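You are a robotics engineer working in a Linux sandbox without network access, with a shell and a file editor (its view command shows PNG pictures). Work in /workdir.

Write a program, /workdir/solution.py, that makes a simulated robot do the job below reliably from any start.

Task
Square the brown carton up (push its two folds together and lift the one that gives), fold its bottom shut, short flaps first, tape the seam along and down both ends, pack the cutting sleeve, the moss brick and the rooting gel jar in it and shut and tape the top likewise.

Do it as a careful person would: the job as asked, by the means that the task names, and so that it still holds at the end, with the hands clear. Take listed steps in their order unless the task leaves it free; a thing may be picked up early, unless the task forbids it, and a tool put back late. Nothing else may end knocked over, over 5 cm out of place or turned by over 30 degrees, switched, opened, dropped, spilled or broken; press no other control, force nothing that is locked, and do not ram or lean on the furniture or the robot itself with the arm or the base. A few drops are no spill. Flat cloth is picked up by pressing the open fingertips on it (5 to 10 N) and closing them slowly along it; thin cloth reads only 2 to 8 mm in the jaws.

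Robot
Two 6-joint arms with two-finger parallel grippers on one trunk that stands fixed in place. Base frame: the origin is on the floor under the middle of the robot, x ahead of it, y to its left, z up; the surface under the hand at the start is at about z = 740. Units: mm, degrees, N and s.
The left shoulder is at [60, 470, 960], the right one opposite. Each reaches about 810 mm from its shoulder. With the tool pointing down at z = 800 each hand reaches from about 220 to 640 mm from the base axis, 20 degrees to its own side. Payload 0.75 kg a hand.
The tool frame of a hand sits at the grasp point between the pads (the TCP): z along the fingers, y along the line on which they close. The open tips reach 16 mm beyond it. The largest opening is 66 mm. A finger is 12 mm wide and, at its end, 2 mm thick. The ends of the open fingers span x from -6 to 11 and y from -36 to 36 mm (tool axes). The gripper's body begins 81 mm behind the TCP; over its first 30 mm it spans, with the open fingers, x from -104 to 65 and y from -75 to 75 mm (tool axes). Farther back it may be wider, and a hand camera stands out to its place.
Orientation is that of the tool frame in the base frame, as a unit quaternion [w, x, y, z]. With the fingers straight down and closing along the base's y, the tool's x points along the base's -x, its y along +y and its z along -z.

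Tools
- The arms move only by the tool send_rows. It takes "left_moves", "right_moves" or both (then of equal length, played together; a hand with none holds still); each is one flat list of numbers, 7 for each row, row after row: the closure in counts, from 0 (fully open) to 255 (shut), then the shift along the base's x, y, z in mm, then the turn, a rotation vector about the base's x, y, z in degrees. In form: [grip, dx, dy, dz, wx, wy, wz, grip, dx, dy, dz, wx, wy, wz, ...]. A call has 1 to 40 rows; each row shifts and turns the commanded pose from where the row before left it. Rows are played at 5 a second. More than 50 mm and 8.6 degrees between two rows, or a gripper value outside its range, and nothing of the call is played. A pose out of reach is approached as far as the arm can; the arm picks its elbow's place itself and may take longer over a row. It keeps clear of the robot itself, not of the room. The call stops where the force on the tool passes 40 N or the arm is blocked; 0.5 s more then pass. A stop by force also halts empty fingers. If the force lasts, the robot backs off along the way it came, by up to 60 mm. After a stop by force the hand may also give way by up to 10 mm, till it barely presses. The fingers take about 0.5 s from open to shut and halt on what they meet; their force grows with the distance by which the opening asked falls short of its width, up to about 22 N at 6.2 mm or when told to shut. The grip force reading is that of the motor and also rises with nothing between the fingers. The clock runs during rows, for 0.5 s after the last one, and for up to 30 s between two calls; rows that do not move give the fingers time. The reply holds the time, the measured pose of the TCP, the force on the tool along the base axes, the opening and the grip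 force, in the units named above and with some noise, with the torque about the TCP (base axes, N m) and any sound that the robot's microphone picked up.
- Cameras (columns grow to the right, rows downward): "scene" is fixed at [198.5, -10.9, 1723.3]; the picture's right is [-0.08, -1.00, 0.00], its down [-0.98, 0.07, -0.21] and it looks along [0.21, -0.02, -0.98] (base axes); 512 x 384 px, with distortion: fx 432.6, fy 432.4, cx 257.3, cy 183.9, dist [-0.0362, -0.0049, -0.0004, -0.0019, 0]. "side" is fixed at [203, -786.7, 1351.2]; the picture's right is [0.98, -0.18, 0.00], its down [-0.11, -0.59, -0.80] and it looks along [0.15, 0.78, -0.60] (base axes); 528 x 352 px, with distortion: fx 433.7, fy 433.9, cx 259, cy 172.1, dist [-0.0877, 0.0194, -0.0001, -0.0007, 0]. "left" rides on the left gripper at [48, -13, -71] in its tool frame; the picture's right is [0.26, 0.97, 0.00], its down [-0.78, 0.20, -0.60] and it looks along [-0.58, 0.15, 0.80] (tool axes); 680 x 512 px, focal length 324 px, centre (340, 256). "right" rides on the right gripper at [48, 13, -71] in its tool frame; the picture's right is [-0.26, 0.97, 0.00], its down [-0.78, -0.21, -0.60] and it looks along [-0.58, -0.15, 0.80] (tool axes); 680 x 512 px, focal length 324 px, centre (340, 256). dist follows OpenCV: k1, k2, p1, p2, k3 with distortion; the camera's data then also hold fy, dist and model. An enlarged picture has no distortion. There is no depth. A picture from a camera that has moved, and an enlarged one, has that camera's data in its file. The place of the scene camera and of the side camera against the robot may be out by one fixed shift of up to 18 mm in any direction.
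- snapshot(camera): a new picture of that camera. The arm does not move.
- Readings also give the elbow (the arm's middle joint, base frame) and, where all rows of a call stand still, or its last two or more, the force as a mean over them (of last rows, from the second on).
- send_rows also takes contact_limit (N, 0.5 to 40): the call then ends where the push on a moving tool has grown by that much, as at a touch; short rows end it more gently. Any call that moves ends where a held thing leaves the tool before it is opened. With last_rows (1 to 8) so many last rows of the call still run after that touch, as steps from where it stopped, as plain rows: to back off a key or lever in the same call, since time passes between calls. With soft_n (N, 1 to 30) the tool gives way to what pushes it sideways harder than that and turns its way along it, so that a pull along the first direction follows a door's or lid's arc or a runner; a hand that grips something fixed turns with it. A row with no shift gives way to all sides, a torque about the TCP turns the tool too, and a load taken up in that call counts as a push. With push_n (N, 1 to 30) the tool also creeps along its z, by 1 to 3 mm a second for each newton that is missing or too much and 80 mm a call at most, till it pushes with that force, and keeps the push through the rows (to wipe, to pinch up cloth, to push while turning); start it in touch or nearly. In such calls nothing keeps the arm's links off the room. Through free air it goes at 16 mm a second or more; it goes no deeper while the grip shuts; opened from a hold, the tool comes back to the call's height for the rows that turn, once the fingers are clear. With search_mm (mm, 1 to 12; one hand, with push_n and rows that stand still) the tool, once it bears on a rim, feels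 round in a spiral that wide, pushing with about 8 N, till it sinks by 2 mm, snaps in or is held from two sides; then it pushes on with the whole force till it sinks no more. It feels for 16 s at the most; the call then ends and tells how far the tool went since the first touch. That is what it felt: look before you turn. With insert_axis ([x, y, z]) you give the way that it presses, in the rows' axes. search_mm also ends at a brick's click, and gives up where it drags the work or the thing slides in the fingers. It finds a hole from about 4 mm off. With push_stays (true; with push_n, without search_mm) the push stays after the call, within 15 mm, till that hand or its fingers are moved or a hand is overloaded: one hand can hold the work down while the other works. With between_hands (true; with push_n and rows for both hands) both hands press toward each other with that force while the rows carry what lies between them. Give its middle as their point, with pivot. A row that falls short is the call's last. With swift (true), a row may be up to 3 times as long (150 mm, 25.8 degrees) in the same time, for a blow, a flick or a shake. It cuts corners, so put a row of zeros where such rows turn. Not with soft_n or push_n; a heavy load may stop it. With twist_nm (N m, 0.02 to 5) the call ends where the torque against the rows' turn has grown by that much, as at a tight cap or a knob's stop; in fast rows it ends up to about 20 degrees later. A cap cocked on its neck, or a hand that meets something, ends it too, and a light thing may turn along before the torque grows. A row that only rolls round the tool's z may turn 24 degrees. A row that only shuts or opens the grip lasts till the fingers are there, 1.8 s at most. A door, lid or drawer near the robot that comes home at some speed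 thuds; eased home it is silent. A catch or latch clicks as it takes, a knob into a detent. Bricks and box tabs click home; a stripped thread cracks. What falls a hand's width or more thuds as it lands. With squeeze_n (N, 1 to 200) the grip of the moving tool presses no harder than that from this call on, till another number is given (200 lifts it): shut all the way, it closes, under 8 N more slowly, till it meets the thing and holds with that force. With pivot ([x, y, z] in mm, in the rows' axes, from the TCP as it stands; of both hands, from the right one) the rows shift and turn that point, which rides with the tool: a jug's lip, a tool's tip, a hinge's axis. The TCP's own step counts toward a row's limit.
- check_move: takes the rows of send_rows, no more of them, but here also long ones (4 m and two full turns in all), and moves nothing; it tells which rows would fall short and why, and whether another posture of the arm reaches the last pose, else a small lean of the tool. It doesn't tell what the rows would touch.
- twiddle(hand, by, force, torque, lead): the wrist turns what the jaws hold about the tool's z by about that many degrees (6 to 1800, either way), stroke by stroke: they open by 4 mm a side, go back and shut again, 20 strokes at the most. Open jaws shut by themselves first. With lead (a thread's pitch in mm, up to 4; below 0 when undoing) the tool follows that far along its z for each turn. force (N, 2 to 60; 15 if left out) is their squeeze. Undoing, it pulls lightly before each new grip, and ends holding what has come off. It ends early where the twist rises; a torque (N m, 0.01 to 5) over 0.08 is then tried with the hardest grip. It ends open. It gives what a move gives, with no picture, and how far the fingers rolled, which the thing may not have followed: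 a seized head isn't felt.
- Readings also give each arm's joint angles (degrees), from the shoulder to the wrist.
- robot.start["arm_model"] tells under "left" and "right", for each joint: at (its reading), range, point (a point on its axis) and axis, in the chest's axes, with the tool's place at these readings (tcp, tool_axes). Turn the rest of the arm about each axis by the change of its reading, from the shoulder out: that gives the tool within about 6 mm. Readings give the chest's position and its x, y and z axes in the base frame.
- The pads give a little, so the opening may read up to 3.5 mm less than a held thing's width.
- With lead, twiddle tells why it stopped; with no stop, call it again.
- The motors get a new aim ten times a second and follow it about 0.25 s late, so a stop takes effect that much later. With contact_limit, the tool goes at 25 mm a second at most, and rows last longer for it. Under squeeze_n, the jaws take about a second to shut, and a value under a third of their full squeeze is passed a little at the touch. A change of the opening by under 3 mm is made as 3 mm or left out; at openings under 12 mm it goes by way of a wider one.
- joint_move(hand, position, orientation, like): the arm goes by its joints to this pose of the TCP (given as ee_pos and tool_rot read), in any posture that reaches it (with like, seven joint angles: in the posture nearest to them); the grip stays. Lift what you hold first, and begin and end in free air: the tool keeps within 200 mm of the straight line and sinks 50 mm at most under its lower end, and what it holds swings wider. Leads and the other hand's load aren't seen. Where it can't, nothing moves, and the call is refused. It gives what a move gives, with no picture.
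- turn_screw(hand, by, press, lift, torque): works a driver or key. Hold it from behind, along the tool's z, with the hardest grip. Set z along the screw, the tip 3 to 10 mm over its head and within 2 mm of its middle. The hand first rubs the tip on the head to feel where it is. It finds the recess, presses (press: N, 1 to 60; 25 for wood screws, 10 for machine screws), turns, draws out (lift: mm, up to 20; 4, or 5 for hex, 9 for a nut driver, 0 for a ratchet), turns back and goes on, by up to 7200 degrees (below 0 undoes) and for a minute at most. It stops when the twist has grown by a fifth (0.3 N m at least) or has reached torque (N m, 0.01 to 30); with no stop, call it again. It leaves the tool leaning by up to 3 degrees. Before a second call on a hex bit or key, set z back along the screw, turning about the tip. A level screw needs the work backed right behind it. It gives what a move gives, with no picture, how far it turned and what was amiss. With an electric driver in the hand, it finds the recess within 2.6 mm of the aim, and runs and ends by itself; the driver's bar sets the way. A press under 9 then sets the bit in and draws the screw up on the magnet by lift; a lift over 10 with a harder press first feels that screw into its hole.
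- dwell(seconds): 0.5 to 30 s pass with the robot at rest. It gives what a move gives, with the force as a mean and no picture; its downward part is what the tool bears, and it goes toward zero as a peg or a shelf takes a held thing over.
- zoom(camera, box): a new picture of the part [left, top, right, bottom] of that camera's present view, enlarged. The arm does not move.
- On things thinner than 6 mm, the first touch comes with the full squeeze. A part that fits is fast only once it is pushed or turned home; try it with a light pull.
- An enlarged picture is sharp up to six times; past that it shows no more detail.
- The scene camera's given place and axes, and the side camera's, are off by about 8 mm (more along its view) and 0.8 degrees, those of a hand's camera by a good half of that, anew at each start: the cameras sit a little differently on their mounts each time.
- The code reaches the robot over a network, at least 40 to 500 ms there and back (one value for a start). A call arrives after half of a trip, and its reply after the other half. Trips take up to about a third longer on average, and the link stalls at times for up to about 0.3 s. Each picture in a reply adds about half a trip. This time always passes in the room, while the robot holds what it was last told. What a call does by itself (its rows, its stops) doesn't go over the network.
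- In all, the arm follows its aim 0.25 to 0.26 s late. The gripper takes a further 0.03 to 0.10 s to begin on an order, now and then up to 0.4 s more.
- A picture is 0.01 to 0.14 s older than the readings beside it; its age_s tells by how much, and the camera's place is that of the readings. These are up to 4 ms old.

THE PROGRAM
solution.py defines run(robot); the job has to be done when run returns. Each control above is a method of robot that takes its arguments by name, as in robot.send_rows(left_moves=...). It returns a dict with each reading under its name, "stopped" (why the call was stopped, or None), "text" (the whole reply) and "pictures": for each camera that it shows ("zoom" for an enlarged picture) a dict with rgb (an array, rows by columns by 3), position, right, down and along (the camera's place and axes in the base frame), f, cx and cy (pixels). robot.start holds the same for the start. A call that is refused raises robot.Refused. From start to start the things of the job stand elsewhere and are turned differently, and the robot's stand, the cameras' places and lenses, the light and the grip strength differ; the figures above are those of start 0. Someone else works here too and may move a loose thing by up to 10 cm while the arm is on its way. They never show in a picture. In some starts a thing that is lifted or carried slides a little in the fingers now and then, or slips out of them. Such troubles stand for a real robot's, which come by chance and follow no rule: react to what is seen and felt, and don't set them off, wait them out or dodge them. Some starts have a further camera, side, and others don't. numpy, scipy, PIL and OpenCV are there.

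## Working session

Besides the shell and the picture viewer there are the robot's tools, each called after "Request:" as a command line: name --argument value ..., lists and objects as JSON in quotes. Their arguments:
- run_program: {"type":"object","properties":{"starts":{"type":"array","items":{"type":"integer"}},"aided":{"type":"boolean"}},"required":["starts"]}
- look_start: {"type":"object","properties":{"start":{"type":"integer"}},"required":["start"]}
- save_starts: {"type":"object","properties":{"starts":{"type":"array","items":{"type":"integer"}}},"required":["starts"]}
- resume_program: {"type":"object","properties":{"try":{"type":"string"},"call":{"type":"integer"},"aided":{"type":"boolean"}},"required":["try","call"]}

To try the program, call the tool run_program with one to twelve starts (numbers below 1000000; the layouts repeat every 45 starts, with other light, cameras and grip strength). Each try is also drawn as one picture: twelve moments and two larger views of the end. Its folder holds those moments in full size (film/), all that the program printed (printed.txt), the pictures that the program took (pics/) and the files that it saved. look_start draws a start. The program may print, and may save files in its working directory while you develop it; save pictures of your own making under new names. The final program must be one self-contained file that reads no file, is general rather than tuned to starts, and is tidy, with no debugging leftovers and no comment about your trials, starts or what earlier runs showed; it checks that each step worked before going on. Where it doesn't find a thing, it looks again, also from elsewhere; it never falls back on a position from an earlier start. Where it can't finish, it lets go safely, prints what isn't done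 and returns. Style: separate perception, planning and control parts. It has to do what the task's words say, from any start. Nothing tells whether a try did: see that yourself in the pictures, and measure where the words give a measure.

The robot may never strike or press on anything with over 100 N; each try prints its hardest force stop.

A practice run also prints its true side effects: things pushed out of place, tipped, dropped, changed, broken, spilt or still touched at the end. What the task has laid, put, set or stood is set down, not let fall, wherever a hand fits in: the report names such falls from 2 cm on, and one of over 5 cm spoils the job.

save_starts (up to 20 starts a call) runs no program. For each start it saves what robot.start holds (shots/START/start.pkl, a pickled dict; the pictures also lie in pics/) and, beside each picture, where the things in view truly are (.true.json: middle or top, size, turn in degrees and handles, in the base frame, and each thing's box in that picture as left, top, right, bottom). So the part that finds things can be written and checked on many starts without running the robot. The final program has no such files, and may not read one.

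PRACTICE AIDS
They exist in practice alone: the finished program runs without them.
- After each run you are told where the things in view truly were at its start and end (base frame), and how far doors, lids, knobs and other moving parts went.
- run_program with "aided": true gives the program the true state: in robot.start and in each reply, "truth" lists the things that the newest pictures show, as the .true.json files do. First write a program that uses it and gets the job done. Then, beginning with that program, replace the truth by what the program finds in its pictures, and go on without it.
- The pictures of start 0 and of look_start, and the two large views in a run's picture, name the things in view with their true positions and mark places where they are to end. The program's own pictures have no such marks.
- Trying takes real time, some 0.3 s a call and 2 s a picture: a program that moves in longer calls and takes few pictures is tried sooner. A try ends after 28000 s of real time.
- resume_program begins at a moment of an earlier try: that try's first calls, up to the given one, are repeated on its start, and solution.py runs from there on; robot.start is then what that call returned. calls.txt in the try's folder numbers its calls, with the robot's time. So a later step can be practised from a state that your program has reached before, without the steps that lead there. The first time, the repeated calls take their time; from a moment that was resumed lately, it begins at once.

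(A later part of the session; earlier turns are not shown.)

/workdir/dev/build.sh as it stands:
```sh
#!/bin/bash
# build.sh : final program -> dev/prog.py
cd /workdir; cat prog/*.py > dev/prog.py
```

```bash
cd /workdir && wc -l prog/*.py dev/harness.py && cat go.sh
```

```text
    40 prog/00_head.py
   159 prog/10_geometry.py
   118 prog/20_arm.py
   131 prog/30_things.py
   251 prog/40_view.py
   131 prog/42_carton.py
   169 prog/44_goods.py
   226 prog/50_motion.py
   344 prog/55_plans.py
   188 prog/60_rig.py
   490 prog/70_job.py
   158 dev/harness.py
  2405 total
#!/bin/bash
# go.sh [-s state.pkl] [-u until] [exp.py] : dev build of solution.py
cd /workdir; dev/build.sh; cat dev/prog.py dev/harness.py > solution.py
while [ -n "$1" ]; do case $1 in
 -s) python - "$2" >> solution.py <<'P'
import sys,base64,pickle
b=open(sys.argv[1],'rb').read(); print("RESUME=pickle.loads(base64.b64decode(%r))"%base64.b64encode(b)); sys.stderr.write('resume at call %d\n'%pickle.loads(b)['n'])
P
 shift;;
 -u) echo "UNTIL=$2" >> solution.py; shift;;
 *) cat $1 >> solution.py;;
esac; shift; done
python -m pyflakes dev/prog.py 2>/dev/null; python -c "import ast;ast.parse(open('solution.py').read())"
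```

```bash
cd /workdir && cat prog/70_job.py
```

```text
# ======================================================================================
# The job
# ======================================================================================

class Scene:
    """What is known about the things on the table, and the looks that keep it up to date."""

    def __init__(self, rig):
        self.rig = rig
        self.carton = self.gun = self.bounds = self.site = None
        self.goods = {}

    def note(self, thing):
        """Take a thing to be where it was last seen or put."""
        if isinstance(thing, Good):
            self.goods[thing.name], name = thing, thing.name
        else:
            name = type(thing).__name__.lower()
            setattr(self, name, thing)
        self.rig.room.things[name] = thing.boxes()
        return thing

    def calibrate(self):
        """Find the flat carton, and both arms' errors against it."""
        rig, views = self.rig, []
        rig.rest()
        for hand in HANDS:
            views.append(rig.look(hand, vec(420, SIDE[hand] * 60 - 120, TABLE), SIDE[hand] * 110, 75, 480))
            rig.rest(hand)
        carton = search_carton(views, Carton.flat(420, -150, -90), 200, (-40, -20, 0, 20, 40))
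        for hand, arm in rig.arms.items():
            for q in plan_calibration(arm, rig.gauge(hand), carton.centre, rig.q(hand)):
                rig.travel(hand, q)
                views.append(rig.view(hand))
            rig.rest(hand)
        for view in views:
            view.white = rig.white(view.arm.hand)
        carton, shares = calibrate(views, carton)
        carton, share = locate_carton(self.carton_views(carton), [carton])
        if min(share + 0.1, *(np.median(shares[[view.arm is arm for view in views]]) for arm in rig.arms.values())) < 0.6:
            raise Setback("the pictures of the flat carton do not agree")
        self.note(carton)

    def sweep(self, turn=0):
        """Views of all the table's left part."""
        looks = ((360, 60, 100, 65), (520, 60, 140, 65), (520, 220, 180, 70), (360, 220, 60, 75), (440, 130, 190, 55), (400, 380, 180, 80))
        return [self.rig.look("left", vec(x, y, TABLE), azimuth + turn, elevation, 430) for x, y, azimuth, elevation in looks]

    def survey(self):
        """Find the goods, the borders of the free table top, and the gun."""
        self.rig.rest("right")
        views = []
        for turn in (0, 25, -25):
            views += self.sweep(turn)
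            goods = [find_good(name, size, views, vec(440, 130, TABLE), 240) for name, size in Good.SIZES.items()]
            bounds = find_bounds(views)
            if min(score for _, score in goods) > 0.4 and min(score for score, _ in bounds[1:]) > 0.25:
                break
        else:
            raise Setback("the goods are not all to be seen")
        self.bounds = [bound for _, bound in bounds]
        for good, _ in goods:
            self.note(good)
        self.rig.rest()
        self.seek_gun()
        self.rig.room.furnish(*self.bounds)
        self.site = plan_site(self.bounds[0])

    def seek_gun(self):
        for x, y, *sides in ((430, -570, (180, 80), (120, 65)), (430, -400, (200, 70), (-90, 65)), (450, -700, (150, 65), (90, 70))):
            gun, score = find_gun([self.rig.look("right", vec(x, y, TABLE), *side, 460) for side in sides])
            if score > 0.4:
                return self.note(gun)
        raise Setback("the tape gun is not to be seen")

    def seek_good(self, name):
        good = self.goods[name]
        views = [self.rig.look("left", good.top, azimuth, 70, 400) for azimuth in (100, 170)]
        for turn in (0, 25, -25):
            found, score = find_good(name, Good.SIZES[name], views, good.place * (1, 1, 0) + up(TABLE), 200, self.carton.boxes())
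            if score > 0.4:
                return self.note(found)
            views += self.sweep(turn)
        raise Setback(f"the {name} is not to be seen")

    def carton_views(self, carton, azimuth=125, elevation=55, distance=420):
        return [self.rig.look(hand, carton.centre, SIDE[hand] * azimuth, elevation, distance) for hand in HANDS]

    def observe(self, *guesses):
        """Look at the carton from both sides; the guesses are how it may have changed, the likeliest first."""
        guesses = [*guesses, self.carton]
        carton = self.note(guesses[0])
        for viewpoint in ((125, 55, 420), (110, 62, 480), (140, 50, 400)):
            carton, share = locate_carton(self.carton_views(carton, *viewpoint), guesses)
            if share > 0.48:
                return self.note(carton)
        raise GiveUp("the carton is not to be seen as it should be")

    def bare_half(self, hand):
        """Whether tape is missing on the seam's half at this hand's side."""
        carton, side = self.carton.facing(90), SIDE[hand]
        target = carton.at(side * 85, 0, 35)
        return all(bare_length(self.rig.look(hand, target, side * azimuth, elevation, 300), carton, side) > 3
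                   for azimuth, elevation in ((105, 40), (125, 32)))

    def shows_packed(self, goal):
        """Whether a good lies in the carton about where it was put."""
        views = [self.rig.look("left", goal.top, azimuth, 78, 330) for azimuth in (100, 200)]
        return find_good(goal.name, goal.size, views, goal.place, 30, self.carton.boxes())[1] > 0.2

    def held_gun(self, guess):
        """The gun's pose in the right hand, as the left one sees it from holding the flaps down."""
        view = self.rig.view("left", alone=True)
        view.hide([np.array([self.carton.facing(90).at(x, y, Carton.RIM + 4) for x in (-116, 100) for y in (-80, 80)])])
        held, score = find_held_gun(view, self.rig.pose("right"), guess)
        if score < 0.5:
            raise Setback("the tape gun is not to be seen in the hand")
        return held


class Job:
    """The steps of the job. Each is repeated until it is seen to have worked."""

    def __init__(self, robot):
        self.rig = Rig(robot)
        self.scene = Scene(self.rig)
        self.hopes, self.confirmed = [], False
        self.borne = self.gun_home = None

    @property
    def carton(self):
        return self.scene.carton

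    def attempt(self, what, act, done, tries=4):
        for _ in range(tries):
            if done():
                return
            try:
                act()
            except Setback as setback:
                print(f"Trying to {what}: {setback}.")
                self.recover()
        if not done():
            raise GiveUp(f"could not {what}")

    def let_go(self):
        """Put down what the hands bear, and draw them clear."""
        rig = self.rig
        for hand in HANDS:
            if hand in rig.laden and rig.opening(hand) < 15:
                rig.laden.remove(hand)
        if "left" in rig.laden:
            self.set_down(*self.borne)
        rig.back_off("left")
        if "right" in rig.laden:
            self.return_gun()
        rig.back_off("right")

    def recover(self):
        """Get clear of whatever went wrong, and look at the carton anew."""
        for _ in range(3):
            try:
                self.let_go()
                if self.carton:
                    before = self.carton
                    self.confirmed = norm(self.observe().place - before.place) < 8
                return
            except Setback as setback:
                print(f"Getting clear: {setback}.")
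        raise GiveUp("the hands do not come clear")

    def observe(self):
        hopes, self.hopes = self.hopes, []
        return self.scene.observe(*hopes)

    def approach(self, ways, *hopes):
        """Go to a plan's first waypoints, and make sure that the carton is still there; `hopes` is what may become of it."""
        self.rig.approach(ways)
        if not self.confirmed and has_moved([self.rig.view(hand) for hand in ways], self.carton):
            raise Setback("the carton is not where it was")
        self.hopes, self.confirmed = hopes, False

    def perform(self, ways, *hopes, **options):
        self.approach(ways, *hopes)
        self.rig.move({hand: way[1:] for hand, way in ways.items()}, **options)

    # ---- finding things

    def get_ready(self):
        self.attempt("find the carton", self.scene.calibrate, lambda: self.carton)
        self.attempt("find the goods and the tape gun", self.scene.survey, lambda: self.scene.site is not None, 2)

    # ---- the goods

    def pick(self, name, grips, onward):
        """Grip a good with the left hand, after a last look at it; gives the grip and the good."""
        rig, scene = self.rig, self.scene
        for _ in range(4):
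            good = scene.goods[name]
            clearance = rig.gauge("left", grip_for(good.size[1] + 18), ignore=[name], alone=True)
            grip, good = plan_pick(rig.arms["left"], clearance, good, grips, onward)
            rig.approach({"left": [grip.hover(good)]})
            seen, score = find_good(name, good.size, [rig.view("left")], good.place, 60)
            turn = 0 if good.round else wrap(seen.yaw - good.yaw, 180)
            if score > 0.3 and norm(seen.place - good.place) < 8 and abs(turn) < 8:
                good = scene.note(seen._replace(yaw=good.yaw + turn))
                for lift in (grip.depth + 12, 0):
                    rig.go("left", grip.on(good, lift), step=15)
                    rig.settle("left")
                rig.set_grip("left", SHUT, hold=6, squeeze_n=8)
                if abs(rig.opening("left") - good.size[1] + 1) < 5:
                    del rig.room.things[name]
                    rig.laden.add("left")
                    self.borne = grip, good
                    return self.borne
                rig.back_off("left")
            scene.seek_good(name)
        raise Setback(f"the {name} cannot be gripped")

    def release(self, good, room):
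        self.rig.laden.discard("left")
        self.rig.set_grip("left", grip_for(good.size[1] + room), squeeze_n=200)

    def set_down(self, grip, spot):
        """Take the good in the left hand over a spot on the table, no lower than it is, and leave it there."""
        rig = self.rig
        here = rig.goal("left")
        height = max(45, here.p[2] - grip.on(spot).p[2])
        if height > 60 or self.carton.boxes().distance(here.p) < 60:
            height = 200
        rig.go("left", Way(here.p * (1, 1, 0) + up(grip.on(spot, height).p[2])), grip.on(spot, height)._replace(grip=SHUT),
               grip.on(spot, 10)._replace(grip=SHUT))
        rig.settle("left")
        rig.shift("left", -up(11), step=5)
        self.release(spot, 18)
        self.scene.note(spot)
        rig.go("left", grip.on(spot, 40), grip.hover(spot))

    def put_aside(self, name):
        scene = self.scene
        grips = [Grip(tilt, 20, offset, lean) for offset, lean in ((0, 0), (-20, 0), (-20, 10), (-30, 18)) for tilt in (15, 25, 35)]
        others = [good for good in scene.goods.values() if good.name != name]
        spot = plan_parking(scene.goods[name], others, scene.site, scene.bounds)
        grip, good = self.pick(name, grips, lambda grip, good: swing(grip, good, spot, 45) + [grip.on(spot)])
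        self.rig.go("left", *swing(grip, good, spot, 45))
        self.set_down(grip, spot)
        seen, score = find_good(name, spot.size, [self.rig.view("left")], spot.place, 60)
        if score > 0.3:
            scene.note(seen)
        else:
            scene.seek_good(name)

    def make_room(self):
        """Put the goods aside that lie where the carton is to be worked on."""
        scene = self.scene
        for name in Good.SIZES:
            self.attempt(f"put the {name} aside", lambda: self.put_aside(name), lambda: not in_the_way(scene.goods[name], scene.site))

    def stow(self, name):
        rig, stowage = self.rig, STOWAGE[name]
        self.bring(90, self.scene.site + PACKING_OFFSET)
        rig.rest("right")
        carton = self.carton.facing(90)
        _, good = self.pick(name, [stowage.grip], lambda _, good: sum(stowage.ways(good, carton), []))
        over, down = stowage.ways(good, carton)
        rig.go("left", *over, step=20)
        rig.settle("left")
        rig.go("left", *down, step=8, turn=4)
        self.release(good, 7)
        rig.go("left", *(way._replace(grip=None) for way in [*down[-2:0:-1], over[-1]]), step=15)
        self.observe()
        if not self.scene.shows_packed(stowage.goal(good, self.carton.facing(90))):
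            raise Setback(f"the {name} is not to be seen in the carton")
        del self.scene.goods[name]

    def pack(self):
        for name in STOWAGE:
            self.attempt(f"pack the {name}", lambda: self.stow(name), lambda: name not in self.scene.goods)

    # ---- squaring the carton up

    def slide_flat(self, goal):
        self.rig.rest("left")
        self.perform(plan_slide(self.rig.arms["right"], self.carton, goal), goal, step=12)
        self.observe()

    def open_up(self, raised):
        goal = Carton.flat(400, self.scene.site[1] - 97, -94)
        self.attempt("slide the flat carton within reach", lambda: self.slide_flat(goal),
                     lambda: norm(self.carton.place - goal.place) < 25 and abs(self.carton.yaw - goal.yaw) < 8, 7)
        rig, plan = self.rig, Erection(self.carton, raised)
        self.approach(plan.ways(), self.carton.changed(shear=82), self.carton.changed(shear=40))
        rig.move({"left": [plan.left(10, 15)], "right": [plan.near_fold(12, 12)]})
        rig.settle(*HANDS)
        rig.move({"left": [plan.left(7, -10), plan.left(3, -10)], "right": [plan.near_fold(12, 0), plan.near_fold(6, 0)]}, step=5)
        rig.settle("right")
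        rig.go("right", plan.near_fold(-12, 0), step=3)
        rig.go("right", plan.near_fold(-14, 30), plan.pushing(15, 22), step=5, hold=2)
        for push in (24, 30):
            rig.go("right", plan.pushing(30, push), step=5, hold=2)
            if plan.closed_in(rig.lag("left"), rig.pose("right")) > 8:
                break
        else:
            rig.go("right", plan.pushing(15, 18), plan.near_fold(-8, 2), plan.near_fold(15, 2), step=5)
            raise Setback("the carton does not give")
        for angle, less, tilt in ((40, 2, 25), (55, 4, 30), (70, 6, 38), (80, 6, 38), (90, 6, 38)):
            rig.move({"left": [plan.left(3, -8, tilt)], "right": [plan.pushing(angle, push - less)]}, step=8)
        rig.go("left", plan.left(8, 20, 38), plan.left(70, 110, 38))
        rig.rest("left")
        rig.go("right", *(plan.bearing(angle, -12) for angle in (92, 100, 110, 120, 130, 136)), step=8, turn=3, hold=50)
        rig.go("right", *(plan.bearing(angle, 0) for angle in (125, 110, 95, 80)), plan.bearing(78, 70), step=10)
        self.observe()

    def stand_up(self):
        rig = self.rig
        for y in range(-30, -140, -10):
            goal = Carton.standing(self.scene.site[0], y, -90)
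            reach, carry, leave = plan_stand_up(self.carton, goal)
            if reachable(rig.arms, {"right": reach + carry + leave}):
                break
        else:
            return self.turn(-90, vec(400, -110, TABLE))
        rig.rest("left")
        self.perform({"right": reach}, goal, step=15)
        rig.settle("right")
        rig.set_grip("right", SHUT, squeeze_n=200)
        rig.go("right", *carry[:-1], step=20)
        rig.settle("right")
        rig.go("right", carry[-1], step=6)
        rig.set_grip("right", OPEN)
        rig.go("right", *leave)
        self.observe()

    def square(self):
        raised = itertools.cycle((0, 2, -1.5))
        self.attempt("push the carton open", lambda: self.open_up(next(raised)), lambda: self.carton.shear > 60, 6)
        self.attempt("stand the carton up", self.stand_up, lambda: not self.carton.lying, 5)

    # ---- moving the carton

    def turn(self, yaw, place):
        self.perform(*plan_turn(self.carton, place, yaw), step=8, turn=3)
        self.observe()

    def bring(self, yaw, place=None, about=False):
        """Stroke by stroke, bring the standing carton to `place` and line it up with `yaw`, if told with its other end first."""
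        place = self.scene.site if place is None else place
        self.scene.note(self.carton.facing(yaw - 180 * about))
        self.attempt("turn the carton", lambda: self.turn(yaw, place),
                     lambda: abs(self.carton.yaw - yaw) < 6 and norm((self.carton.place - place)[:2]) < 18, 10)

    def roll(self):
        """A quarter turn on the way from standing with the shut end up to standing on it."""
        x, y, _ = self.scene.site
        near, far, upright = Carton.on_its_side(x, y, -90), Carton.on_its_side(x, y, 90), Carton.upright(x, y, 90)
        if not self.carton.lying:
            self.bring(90)
            self.perform(plan_roll(self.carton, near, -90), near, upright, far, step=8, turn=4)
        else:
            turn = 90 * np.sign(wrap(self.carton.yaw))
            ways = plan_roll(self.carton, upright, turn)
            if not reachable(self.rig.arms, ways):
                return self.turn(self.carton.yaw + wrap(turn - self.carton.yaw), self.scene.site + (self.carton.place - self.carton.centre))
            self.perform(ways, upright, step=8, turn=4)
        self.observe()

    def turn_over(self):
        self.attempt("turn the carton over", self.roll, lambda: not self.carton.lying and self.carton.lower.min() > 45, 7)

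    # ---- the flaps

    def fold_short_flaps(self, wanted, lean):
        """Long flaps that lean in by more than `lean` are bent out of the way first."""
        self.bring(90)
        if self.carton.upper[::2].max() > lean:
            self.perform(plan_spread(self.carton), self.carton.changed(upper=self.carton.upper - (6, 0, 6, 0)), step=6)
            self.observe()
        again = self.carton.upper[1::2].min() > 45
        inward, outward = plan_short_flaps(self.carton, wanted)
        self.perform(inward, self.carton.changed(shear=90, upper=(0, 90, 0, 90)), step=8, squeeze_n=200)
        self.rig.wait(8 if again else 3)
        self.rig.move(outward, step=12)
        self.observe()

    def fold_flaps(self, wanted):
        if self.carton.upper[::2].max() < 30:
            leans = itertools.count(2, -1.5)
            self.attempt("fold the short flaps", lambda: self.fold_short_flaps(wanted, next(leans)),
                         lambda: self.carton.upper[1::2].min() > wanted)
        self.bring(0)
        inward, outward = plan_long_flaps(self.carton)
        self.perform(inward, self.carton.changed(upper=np.maximum(self.carton.upper, 52)), step=5, turn=3)
        self.rig.wait(25)
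        self.rig.move(outward, step=10)
        self.observe()

    def shut(self):
        """Fold the short flaps down and crease the long ones; these are held shut for the taping."""
        wanted = itertools.count(Carton.DOWN, 3)
        self.attempt("fold the long flaps", lambda: self.fold_flaps(next(wanted)), lambda: self.carton.upper[::2].min() > Carton.CREASED)

    # ---- the tape

    def fetch_gun(self):
        rig, scene = self.rig, self.scene
        for _ in range(3):
            way = plan_gun_lift(scene.gun)
            rig.approach({"right": [way[0]._replace(grip=OPEN), *way[1:]]})
            seen, score = find_gun([rig.view("right")], scene.gun)
            if score > 0.4 and norm(seen.at(Gun.HANDLE) - scene.gun.at(Gun.HANDLE), axis=1).max() < 15:
                break
            scene.seek_gun()
        else:
            raise Setback("the tape gun does not stay where it is seen")
        if self.gun_home is None or norm(seen.p - self.gun_home.p) > 30:
            self.gun_home = seen
        way = plan_gun_lift(scene.note(seen))
        for point in way[1:3]:
            rig.go("right", point, step=15)
            rig.settle("right")
        rig.set_grip("right", SHUT, hold=6, squeeze_n=8)
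        if abs(rig.opening("right") - 22) > 4:
            raise Setback("the tape gun's handle is not between the fingers")
        rig.laden.add("right")
        rig.go("right", *way[3:-1], step=15)
        rig.set_grip("right", SHUT, squeeze_n=200)
        rig.go("right", way[-1], step=15)

    def return_gun(self):
        rig, way = self.rig, plan_gun_lift(self.gun_home)
        if self.carton.boxes().distance(HANGING.carried(*rig.pose("right")).at(Gun.ROLLER)) < 150:
            clear = Taping(self.carton, HANGING).roller(-250, 60, 22)
            rig.shift("right", vec(0, -25, 25), step=10)
            rig.go("right", clear, turn=4)
        rig.go("right", way[-1].shifted(up(30)), step=20, turn=4)
        rig.go("right", *way[:1:-1], step=12)
        rig.laden.remove("right")
        rig.set_grip("right", OPEN)
        self.scene.note(self.gun_home)
        rig.go("right", way[1], way[0])

    def tape_half(self, firmer):
        """While the left hand holds the flaps shut, lay tape from the seam's middle to its right end and down."""
        rig, held = self.rig, HANGING
        press, release = plan_hold_down(self.carton)
        rig.rest("left")
        self.fetch_gun()
        self.perform({"left": press}, self.carton.changed(upper=np.maximum(self.carton.upper, 90)), step=6)
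        for stage in range(3):
            rig.go("right", Taping(self.carton, held).arrive()[stage], step=20, turn=4)
            rig.settle("right")
            held = self.scene.held_gun(held)
        plan = Taping(self.carton, held, firmer)
        rig.go("right", *plan.along(), *plan.down(), *plan.tear(), step=4, turn=2)
        rig.go("left", *release, step=12)
        self.return_gun()
        self.observe()

    def tape_right_half(self):
        firmer = itertools.count(0, 2)

        def act():
            self.bring(90, self.scene.site + TAPING_OFFSET)
            self.tape_half(next(firmer))

        self.attempt("tape the seam", act, lambda: self.carton.upper[::2].min() > 80 and not self.scene.bare_half("right"))

    def tape(self):
        self.bring(90, self.scene.site + TAPING_OFFSET)
        self.tape_right_half()
        self.bring(270, self.scene.site + TAPING_OFFSET, about=True)
        self.tape_right_half()

    STEPS = (("get_ready", "find the things"), ("make_room", "make room for the carton"), ("square", "square the carton up"),
             ("shut", "fold the bottom shut"), ("tape", "tape the bottom"), ("turn_over", "turn the carton over"),
             ("pack", "pack the goods"), ("shut", "fold the top shut"), ("tape", "tape the top"))


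def run(robot):
    job, left = Job(robot), list(Job.STEPS)
    try:
        while left:
            getattr(job, left[0][0])()
            del left[0]
        job.rig.rest()
    except (GiveUp, Setback, robot.Refused) as reason:
        print(f"Stopping: {reason}. Not done: {', '.join(what for _, what in left) or 'nothing'}.")
        for last in (job.let_go, job.rig.rest):
            with contextlib.suppress(Setback, robot.Refused):
                last()
```

```bash
cd /workdir && cat prog/00_head.py prog/10_geometry.py prog/20_arm.py prog/30_things.py
```

```text
"""Square a flat carton up, shut and tape its bottom, pack three goods in it, shut and tape its top.

Parts: geometry, models (arms and things), perception, planning, control, and the job itself.
Units are mm, degrees and N, in the robot's base frame unless a name says otherwise.
"""
import contextlib
import itertools
import re
from collections import namedtuple

import cv2
import numpy as np
from numpy.linalg import norm
from scipy.spatial.transform import Rotation

HANDS = ("left", "right")
SIDE = {"left": 1, "right": -1}
OTHER = {"left": "right", "right": "left"}
OPEN, SHUT = 0, 255
JAW = 66.0
TIP = 16.0
TABLE = 740.0


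class Setback(Exception):
    """A step did not go as planned; it may be tried again."""


class Unreachable(Setback):
    """The arm cannot take a pose, or finds no free way to it."""


class Stopped(Setback):
    """The robot ended a move early."""


class GiveUp(Exception):
    """The job cannot be finished."""


# ======================================================================================
# Geometry
# ======================================================================================

def vec(*values):
    return np.array(values, float)


def unit(v):
    v = np.asarray(v, float)
    return v / (norm(v, axis=-1, keepdims=True) + 1e-12)


def sind(angle):
    return np.sin(np.radians(angle))


def cosd(angle):
    return np.cos(np.radians(angle))


def atand(y, x):
    return np.degrees(np.arctan2(y, x))


def wrap(angle, period=360.0):
    return (angle + period / 2) % period - period / 2


def heading(azimuth, elevation=0.0):
    return vec(cosd(azimuth) * cosd(elevation), sind(azimuth) * cosd(elevation), sind(elevation))


def about_axis(axis, angle):
    i, j = (axis + 1) % 3, (axis + 2) % 3
    R = np.zeros(np.shape(angle) + (3, 3))
    R[..., axis, axis] = 1
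    R[..., i, i] = R[..., j, j] = cosd(angle)
    R[..., j, i] = sind(angle)
    R[..., i, j] = -R[..., j, i]
    return R


def Rx(angle):
    return about_axis(0, angle)


def Ry(angle):
    return about_axis(1, angle)


def Rz(angle):
    return about_axis(2, angle)


def rotation(vector):
    return cv2.Rodrigues(np.radians(np.asarray(vector, float)))[0]


def rotation_vector(R):
    return Rotation.from_matrix(R).as_rotvec(degrees=True)


def frame(z, x):
    """The axes whose z is `z` and whose x is nearest to `x`."""
    z = unit(z)
    x = unit(np.asarray(x, float) - z * np.dot(x, z))
    return np.c_[x, np.cross(z, x), z]


def up(height):
    return vec(0, 0, height)


DOWN = frame([0, 0, -1], [-1, 0, 0])
RING = np.array([heading(angle) for angle in range(0, 360, 15)])
CUBE = np.array(list(itertools.product((-1.0, 1.0), repeat=3)))


class Boxes:
    """A set of oriented boxes, each given by its centre, axes and half sizes."""

    def __init__(self, parts=()):
        parts = list(parts)
        self.centre = np.array([p[0] for p in parts], float).reshape(-1, 3)
        self.axes = np.array([p[1] for p in parts], float).reshape(-1, 3, 3)
        self.half = np.array([p[2] for p in parts], float).reshape(-1, 3)

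    def __iter__(self):
        return zip(self.centre, self.axes, self.half)

    def __add__(self, other):
        return Boxes([*self, *other])

    def placed(self, position, R):
        return Boxes(zip(self.centre @ R.T + position, R @ self.axes, self.half))

    def points(self, index, local):
        """Points given by box number and coordinates that run from -1 to 1."""
        return self.centre[index] + np.einsum("nij,nj->ni", self.axes[index], local * self.half[index])

    def corners(self):
        return self.centre[:, None] + (CUBE * self.half[:, None]) @ self.axes.transpose(0, 2, 1)

    def distance(self, points):
        """Signed distance of each point from the nearest box."""
        flat = points.reshape(-1, 3)
        excess = np.abs((flat - self.centre[:, None]) @ self.axes) - self.half[:, None]
        each = norm(np.maximum(excess, 0), axis=2) + np.minimum(excess.max(2), 0)
        return each.min(0, initial=np.inf).reshape(points.shape[:-1])

    def hits(self, eye, points):
        """Where the ray from `eye` through each point first meets a box; 1 is at the point."""
        origin = (eye - self.centre)[:, None] @ self.axes
        way = (points - eye) @ self.axes
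        way[np.abs(way) < 1e-9] = 1e-9
        a, b = (-self.half[:, None] - origin) / way, (self.half[:, None] - origin) / way
        near, far = np.minimum(a, b).max(2), np.maximum(a, b).min(2)
        return np.where((near < far) & (far > 0), near, np.inf).min(0, initial=np.inf)


def block(low, high):
    """One box between two corners, square to the axes."""
    low, high = vec(*low), vec(*high)
    return Boxes([((low + high) / 2, np.eye(3), (high - low) / 2)])


def robust_fit(residuals, x, prior, spread, rounds=3):
    """Gauss-Newton with Cauchy weights; `residuals` are in units of their own noise."""
    x = x.copy()
    for _ in range(rounds):
        r = residuals(x)
        J = np.array([(residuals(x + 0.01 * step) - r) * 100 for step in np.diag(spread)]).T
        shift = np.zeros(len(x))
        for _ in range(4):
            weighted = J.T / (1 + (r + J @ shift) ** 2)
            shift = np.linalg.solve(weighted @ J + np.eye(len(x)), -weighted @ r - (x - prior) / spread)
        x += shift * spread
    return x


def climb(score, x, steps, halvings=4):
    """Pattern search for a local maximum; gives the best point and its score."""
    x, steps, best = np.array(x, float), np.array(steps, float), score(x)
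    for _ in range(halvings):
        for _ in range(25):
            before = best
            for step in np.diag(steps)[steps > 0]:
                for trial in (x + step, x - step):
                    value = score(trial)
                    if value > best:
                        x, best = trial, value
                        break
            if best == before:
                break
        steps /= 2
    return x, best


# ======================================================================================
# Models: the arms
# ======================================================================================

class Arm:
    """Kinematics of one arm. Joint angles are always those that the motors read.

    `errors` holds what lies between the readings and the truth: joint offsets, the camera's
    mount, the arm's base, and each joint's give under the arm's weight.
    """

    UPPER, CRANK, FORE, HAND = np.hypot(300, 60), atand(60, 300), 300.0, 199.8
    LOW = vec(-170, -100, 32, -172, 20, -172)
    HIGH = vec(170, 66, 172, 172, 123, 172)
    ERROR_SPREAD = np.r_[0.7, 0.7, 1.0, 2.5, 2.5, 2.5, 4, 4, 4, 0.5, 0.5, 0.5,
                         4, 4, 8, 0.4, 0.4, 0.4, 0.01, 0.6, 0.6, 1.0, 1.0, 0.01]

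    def __init__(self, hand, start):
        self.hand, self.mirror = hand, -SIDE[hand]
        self.shoulder = vec(*start["chest position"]) + start["arm_model"][hand]["point"][1]
        self.errors = np.zeros(24)
        picture = start["pictures"][hand]
        p, R = self.nominal(self.reading(start))
        self.eye = (picture["position"] - p) @ R
        self.eye_axes = R.T @ frame(picture["along"], picture["right"])

    def reading(self, reply):
        return np.delete(vec(*reply[self.hand + "_joint angles"]), 2)

    def links(self, q):
        """Elbow, wrist, and the axes of base, forearm and tool of the ideal arm."""
        base = Rz(self.mirror * q[..., 0])
        elbow = self.shoulder + (base @ Ry(q[..., 1] + self.CRANK))[..., 2] * self.UPPER
        fore = base @ Ry(q[..., 1] + q[..., 2]) @ Rz(self.mirror * q[..., 3])
        tool = fore @ Ry(q[..., 4]) @ Rz(self.mirror * q[..., 5])
        return elbow, elbow + fore[..., 2] * self.FORE, base, fore, tool

    def nominal(self, q):
        _, wrist, _, _, tool = self.links(q)
        return wrist + tool[..., 2] * self.HAND, tool

    def solve(self, p, R):
        """Joint angles of the ideal arm for a tool pose, elbow up and wrist bent forward."""
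        w = p - R[:, 2] * self.HAND - self.shoulder
        cosine = (w @ w - self.UPPER ** 2 - self.FORE ** 2) / (2 * self.UPPER * self.FORE)
        if abs(cosine) > 1:
            raise Unreachable(f"the {self.hand} arm does not reach {p.round()}")
        bend = np.degrees(np.arccos(cosine))
        rise = atand(norm(w[:2]), w[2]) - atand(self.FORE * sind(bend), self.UPPER + self.FORE * cosine)
        swing = atand(w[1], w[0])
        M = (Rz(swing) @ Ry(rise + bend)).T @ R
        return vec(self.mirror * swing, rise - self.CRANK, bend + self.CRANK,
                   self.mirror * atand(M[1, 2], M[0, 2]), atand(norm(M[:2, 2]), M[2, 2]),
                   self.mirror * atand(M[2, 1], -M[2, 0]))

    def levers(self, q):
        """The share of the arm's weight that each joint bears."""
        elbow, wrist, base, fore, tool = self.links(q)
        hand = wrist + tool[..., 2] * 100

        def lever(axis, reach):
            return (axis[..., 1] * reach[..., 0] - axis[..., 0] * reach[..., 1]) / 400

        none = np.zeros(q.shape[:-1])
        return np.stack([none, lever(base[..., 1], 0.4 * elbow + 0.6 * hand - self.shoulder),
                         lever(base[..., 1], 0.7 * (hand - elbow)),
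                         lever(fore[..., 2] * self.mirror, hand - wrist),
                         lever(fore[..., 1], hand - wrist), none], axis=-1)

    def give(self, point):
        """By how many mm the tool at `point` gives to each newton of an upright push."""
        return norm((point - self.shoulder)[:2]) ** 2 / 4e5

    def pose(self, q, errors=None):
        """Where the tool truly is at these readings."""
        e = self.errors if errors is None else errors
        p, R = self.nominal(q + e[:6] + e[18:] * self.levers(q))
        tilt = rotation(e[15:18])
        return (p - self.shoulder) @ tilt.T + self.shoulder + e[12:15], tilt @ R

    def mount(self, errors=None):
        e = self.errors if errors is None else errors
        return self.eye + e[6:9], rotation(e[9:12]) @ self.eye_axes

    def camera(self, q, errors=None):
        (p, R), (eye, axes) = self.pose(q, errors), self.mount(errors)
        return p + R @ eye, R @ axes

    def joints(self, p, R):
        """The readings at which the tool truly has this pose."""
        e = self.errors
        tilt = rotation(e[15:18])
        q = self.solve((p - self.shoulder - e[12:15]) @ tilt + self.shoulder, tilt.T @ R)
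        q = q - e[:6] - e[18:] * self.levers(q - e[:6])
        if (q < self.LOW).any() or (q > self.HIGH).any():
            raise Unreachable(f"the {self.hand} arm's joints do not allow {p.round()}")
        return q

    def balls(self, q, opening):
        """Spheres that cover the arm in each posture of `q`: their centres and radii."""
        jaw = opening / 2
        finger = [(2, 1, 10, 6), (2, 4, -3, 9)]
        finger += [(s * x, *rest) for s in (-1, 1) for x, *rest in ((8, 8, -20, 10), (15, 12, -40, 11), (19, 14, -62, 13))]
        hand = [(x, s * (jaw + out), z, r) for s in (-1, 1) for x, out, z, r in finger]
        hand += [(8, y, -96, 23) for y in (-56, -28, 0, 28, 56)]
        hand += [(0, 0, -130, 32), (0, 0, -165, 32), (0, 0, -200, 38), (-40, 0, -128, 20),
                 (-66, 0, -116, 26), (-86, 0, -128, 27), (*self.eye[:2] + [4, 0], -86, 18), (35, 0, -110, 18)]
        hand = np.array(hand)
        p, R = self.pose(q)
        elbow = self.links(q + self.errors[:6])[0]
        wrist = p - R[:, :, 2] * self.HAND
        share = np.linspace(0, 0.86, 7)[:, None]
        centres = [p[:, None] + hand[:, :3] @ R.transpose(0, 2, 1),
                   elbow[:, None] + share * (wrist - elbow)[:, None],
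                   elbow[:, None] + share[1:5] * (self.shoulder - elbow)[:, None]]
        return np.concatenate(centres, axis=1), np.r_[hand[:, 3], 50, [38] * 6, [45] * 4]


# ======================================================================================
# Models: the things
# ======================================================================================

class Carton:
    """A state of the carton.

    Its own x runs along the long walls, y across them and z to the end called upper. Walls and
    flaps are numbered round the tube from the long wall at -y. `shear` is the angle between
    two walls, and a flap's angle is 0 in line with its wall and 90 when shut.
    """

    LONG, SHORT, FLAP, CARD, RIM, LOW_RIM = 220.0, 150.0, 76.0, 3.5, 50.5, 47.0
    DOWN, CREASED = 87.0, 38.0
    X, Y, Z, YAW, LEAN, SHEAR, UPPER, LOWER = 0, 1, 2, 3, slice(4, 6), 6, slice(7, 11), slice(11, 15)

    def __init__(self, lying, state):
        self.lying, self.state = lying, np.array(state, float)
        self.place, self.yaw, self.shear = self.state[:3], self.state[self.YAW], self.state[self.SHEAR]
        self.upper, self.lower = self.state[self.UPPER], self.state[self.LOWER]
        self.slant = self.SHORT * heading(self.shear)
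        self.R = rotation([*self.state[self.LEAN], 0]) @ Rz(self.yaw) @ Rx(90 * lying)
        self.centre = self.place + self.R @ self.slant / 2 * lying

    @classmethod
    def flat(cls, x, y, yaw):
        """Flat on the table; (x, y) is the middle of the wall that lies lowest."""
        return cls(True, [x, y, TABLE + cls.CARD, yaw, 0, 0, 2] + [0] * 8)

    @classmethod
    def standing(cls, x, y, yaw):
        """Squared, and standing on its open flaps."""
        return cls(False, [x, y, TABLE + cls.RIM + cls.FLAP, yaw, 0, 0, 84] + [0] * 8)

    @classmethod
    def on_its_side(cls, x, y, yaw):
        """Shut at its upper end, and lying on a long wall."""
        return cls(True, [x, y, TABLE + cls.CARD, yaw, 0, 0, 90] + [90] * 4 + [0] * 4)

    @classmethod
    def upright(cls, x, y, yaw):
        """Standing on its shut bottom."""
        return cls(False, [x, y, TABLE + cls.RIM + cls.CARD / 2, yaw, 0, 0, 90] + [0] * 4 + [90] * 4)

    def at(self, x, y, z):
        return self.centre + self.R @ vec(x, y, z)

    def facing(self, yaw):
        """The same standing carton, numbered from whichever long wall brings its yaw nearest to `yaw`."""
        turns = round((yaw - self.yaw) / 180)
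        return self.changed(yaw=self.yaw + 180 * turns, upper=np.roll(self.upper, 2 * turns), lower=np.roll(self.lower, 2 * turns))

    def changed(self, **values):
        state = self.state.copy()
        for name, value in values.items():
            state[getattr(self, name.upper())] = value
        return Carton(self.lying, state)

    def folds(self):
        """The four creases between the walls, at half height."""
        first = -vec(self.LONG, 0, 0) / 2 - self.slant / 2
        steps = [vec(0, 0, 0), vec(self.LONG, 0, 0), vec(self.LONG, 0, 0) + self.slant, self.slant]
        return self.centre + (first + steps) @ self.R.T

    def boxes(self):
        """Twelve panels: each wall, followed by its upper and its lower flap."""
        folds, axis, parts = self.folds(), self.R[:, 2], []
        for i in range(4):
            a, b = folds[i], folds[(i + 1) % 4]
            along, middle, half = unit(b - a), (a + b) / 2, norm(b - a) / 2
            inward, rim = np.cross(axis, along), (self.RIM, self.LOW_RIM)[i % 2]
            middle = middle - inward * self.CARD / 2
            parts.append((middle, np.c_[along, axis, inward], (half, rim, self.CARD / 2)))
            for end, angle in ((axis, self.upper[i]), (-axis, self.lower[i])):
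                out = end * cosd(angle) + inward * sind(angle)
                parts.append((middle + end * rim + out * self.FLAP / 2, np.c_[along, out, np.cross(along, out)],
                              (half - 3, self.FLAP / 2, self.CARD / 2)))
        return Boxes(parts)


def disc(x, y, radius, *heights):
    return np.vstack([RING * radius + (x, y, z) for z in heights])


class Gun(namedtuple("Gun", "p R")):
    """The tape gun. Its origin is where the handle is gripped, x runs toward the head, z along the roll."""

    ROLLER, ROLLER_RADIUS, HALF_WIDTH = vec(217, -32, 0), 13.0, 29.0
    HUB = vec(114.5, 27, 25)
    HANDLE = CUBE * (66, 9.5, 14) - (12, 0, 0)
    RED = (HANDLE, disc(*HUB[:2], 37, 25))
    ORANGE = (disc(*HUB[:2], 51.5, -25, 25), disc(*ROLLER[:2], 13.5, -24, 24),
              np.vstack([disc(152, 61, 1, -24, 24), disc(226, -23, 1, -24, 24)]))

    def at(self, local):
        return self.p + local @ self.R.T

    def carried(self, p, R):
        """In the base frame, if this is the gun's pose in a tool at `p` and `R`."""
        return Gun(p + R @ self.p, R @ self.R)

    def boxes(self):
        parts = block((-79, -11, -15), (56, 11, 15)) + block((56, -26, -29), (167, 80, 29))
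        return (parts + block((167, -47, -29), (232, 45, 29))).placed(self.p, self.R)


class Good(namedtuple("Good", "name size place yaw")):
    """One of the things to pack, lying with `size` along its x, y and z; `place` is under its middle."""

    SIZES = {"cutting sleeve": (140, 42, 38), "moss brick": (85, 52, 32), "rooting gel jar": (48, 48, 40)}

    @property
    def round(self):
        return self.name.endswith("jar")

    @property
    def top(self):
        return self.place + up(self.size[2])

    def boxes(self):
        return Boxes([(self.place + up(self.size[2] / 2), Rz(self.yaw), vec(*self.size) / 2)])


class Bound(namedtuple("Bound", "middle facing")):
    """A straight border of the free table top."""

    def room(self, points):
        """How far these points lie inside it."""
        return (self.middle - points) @ heading(self.facing)
```

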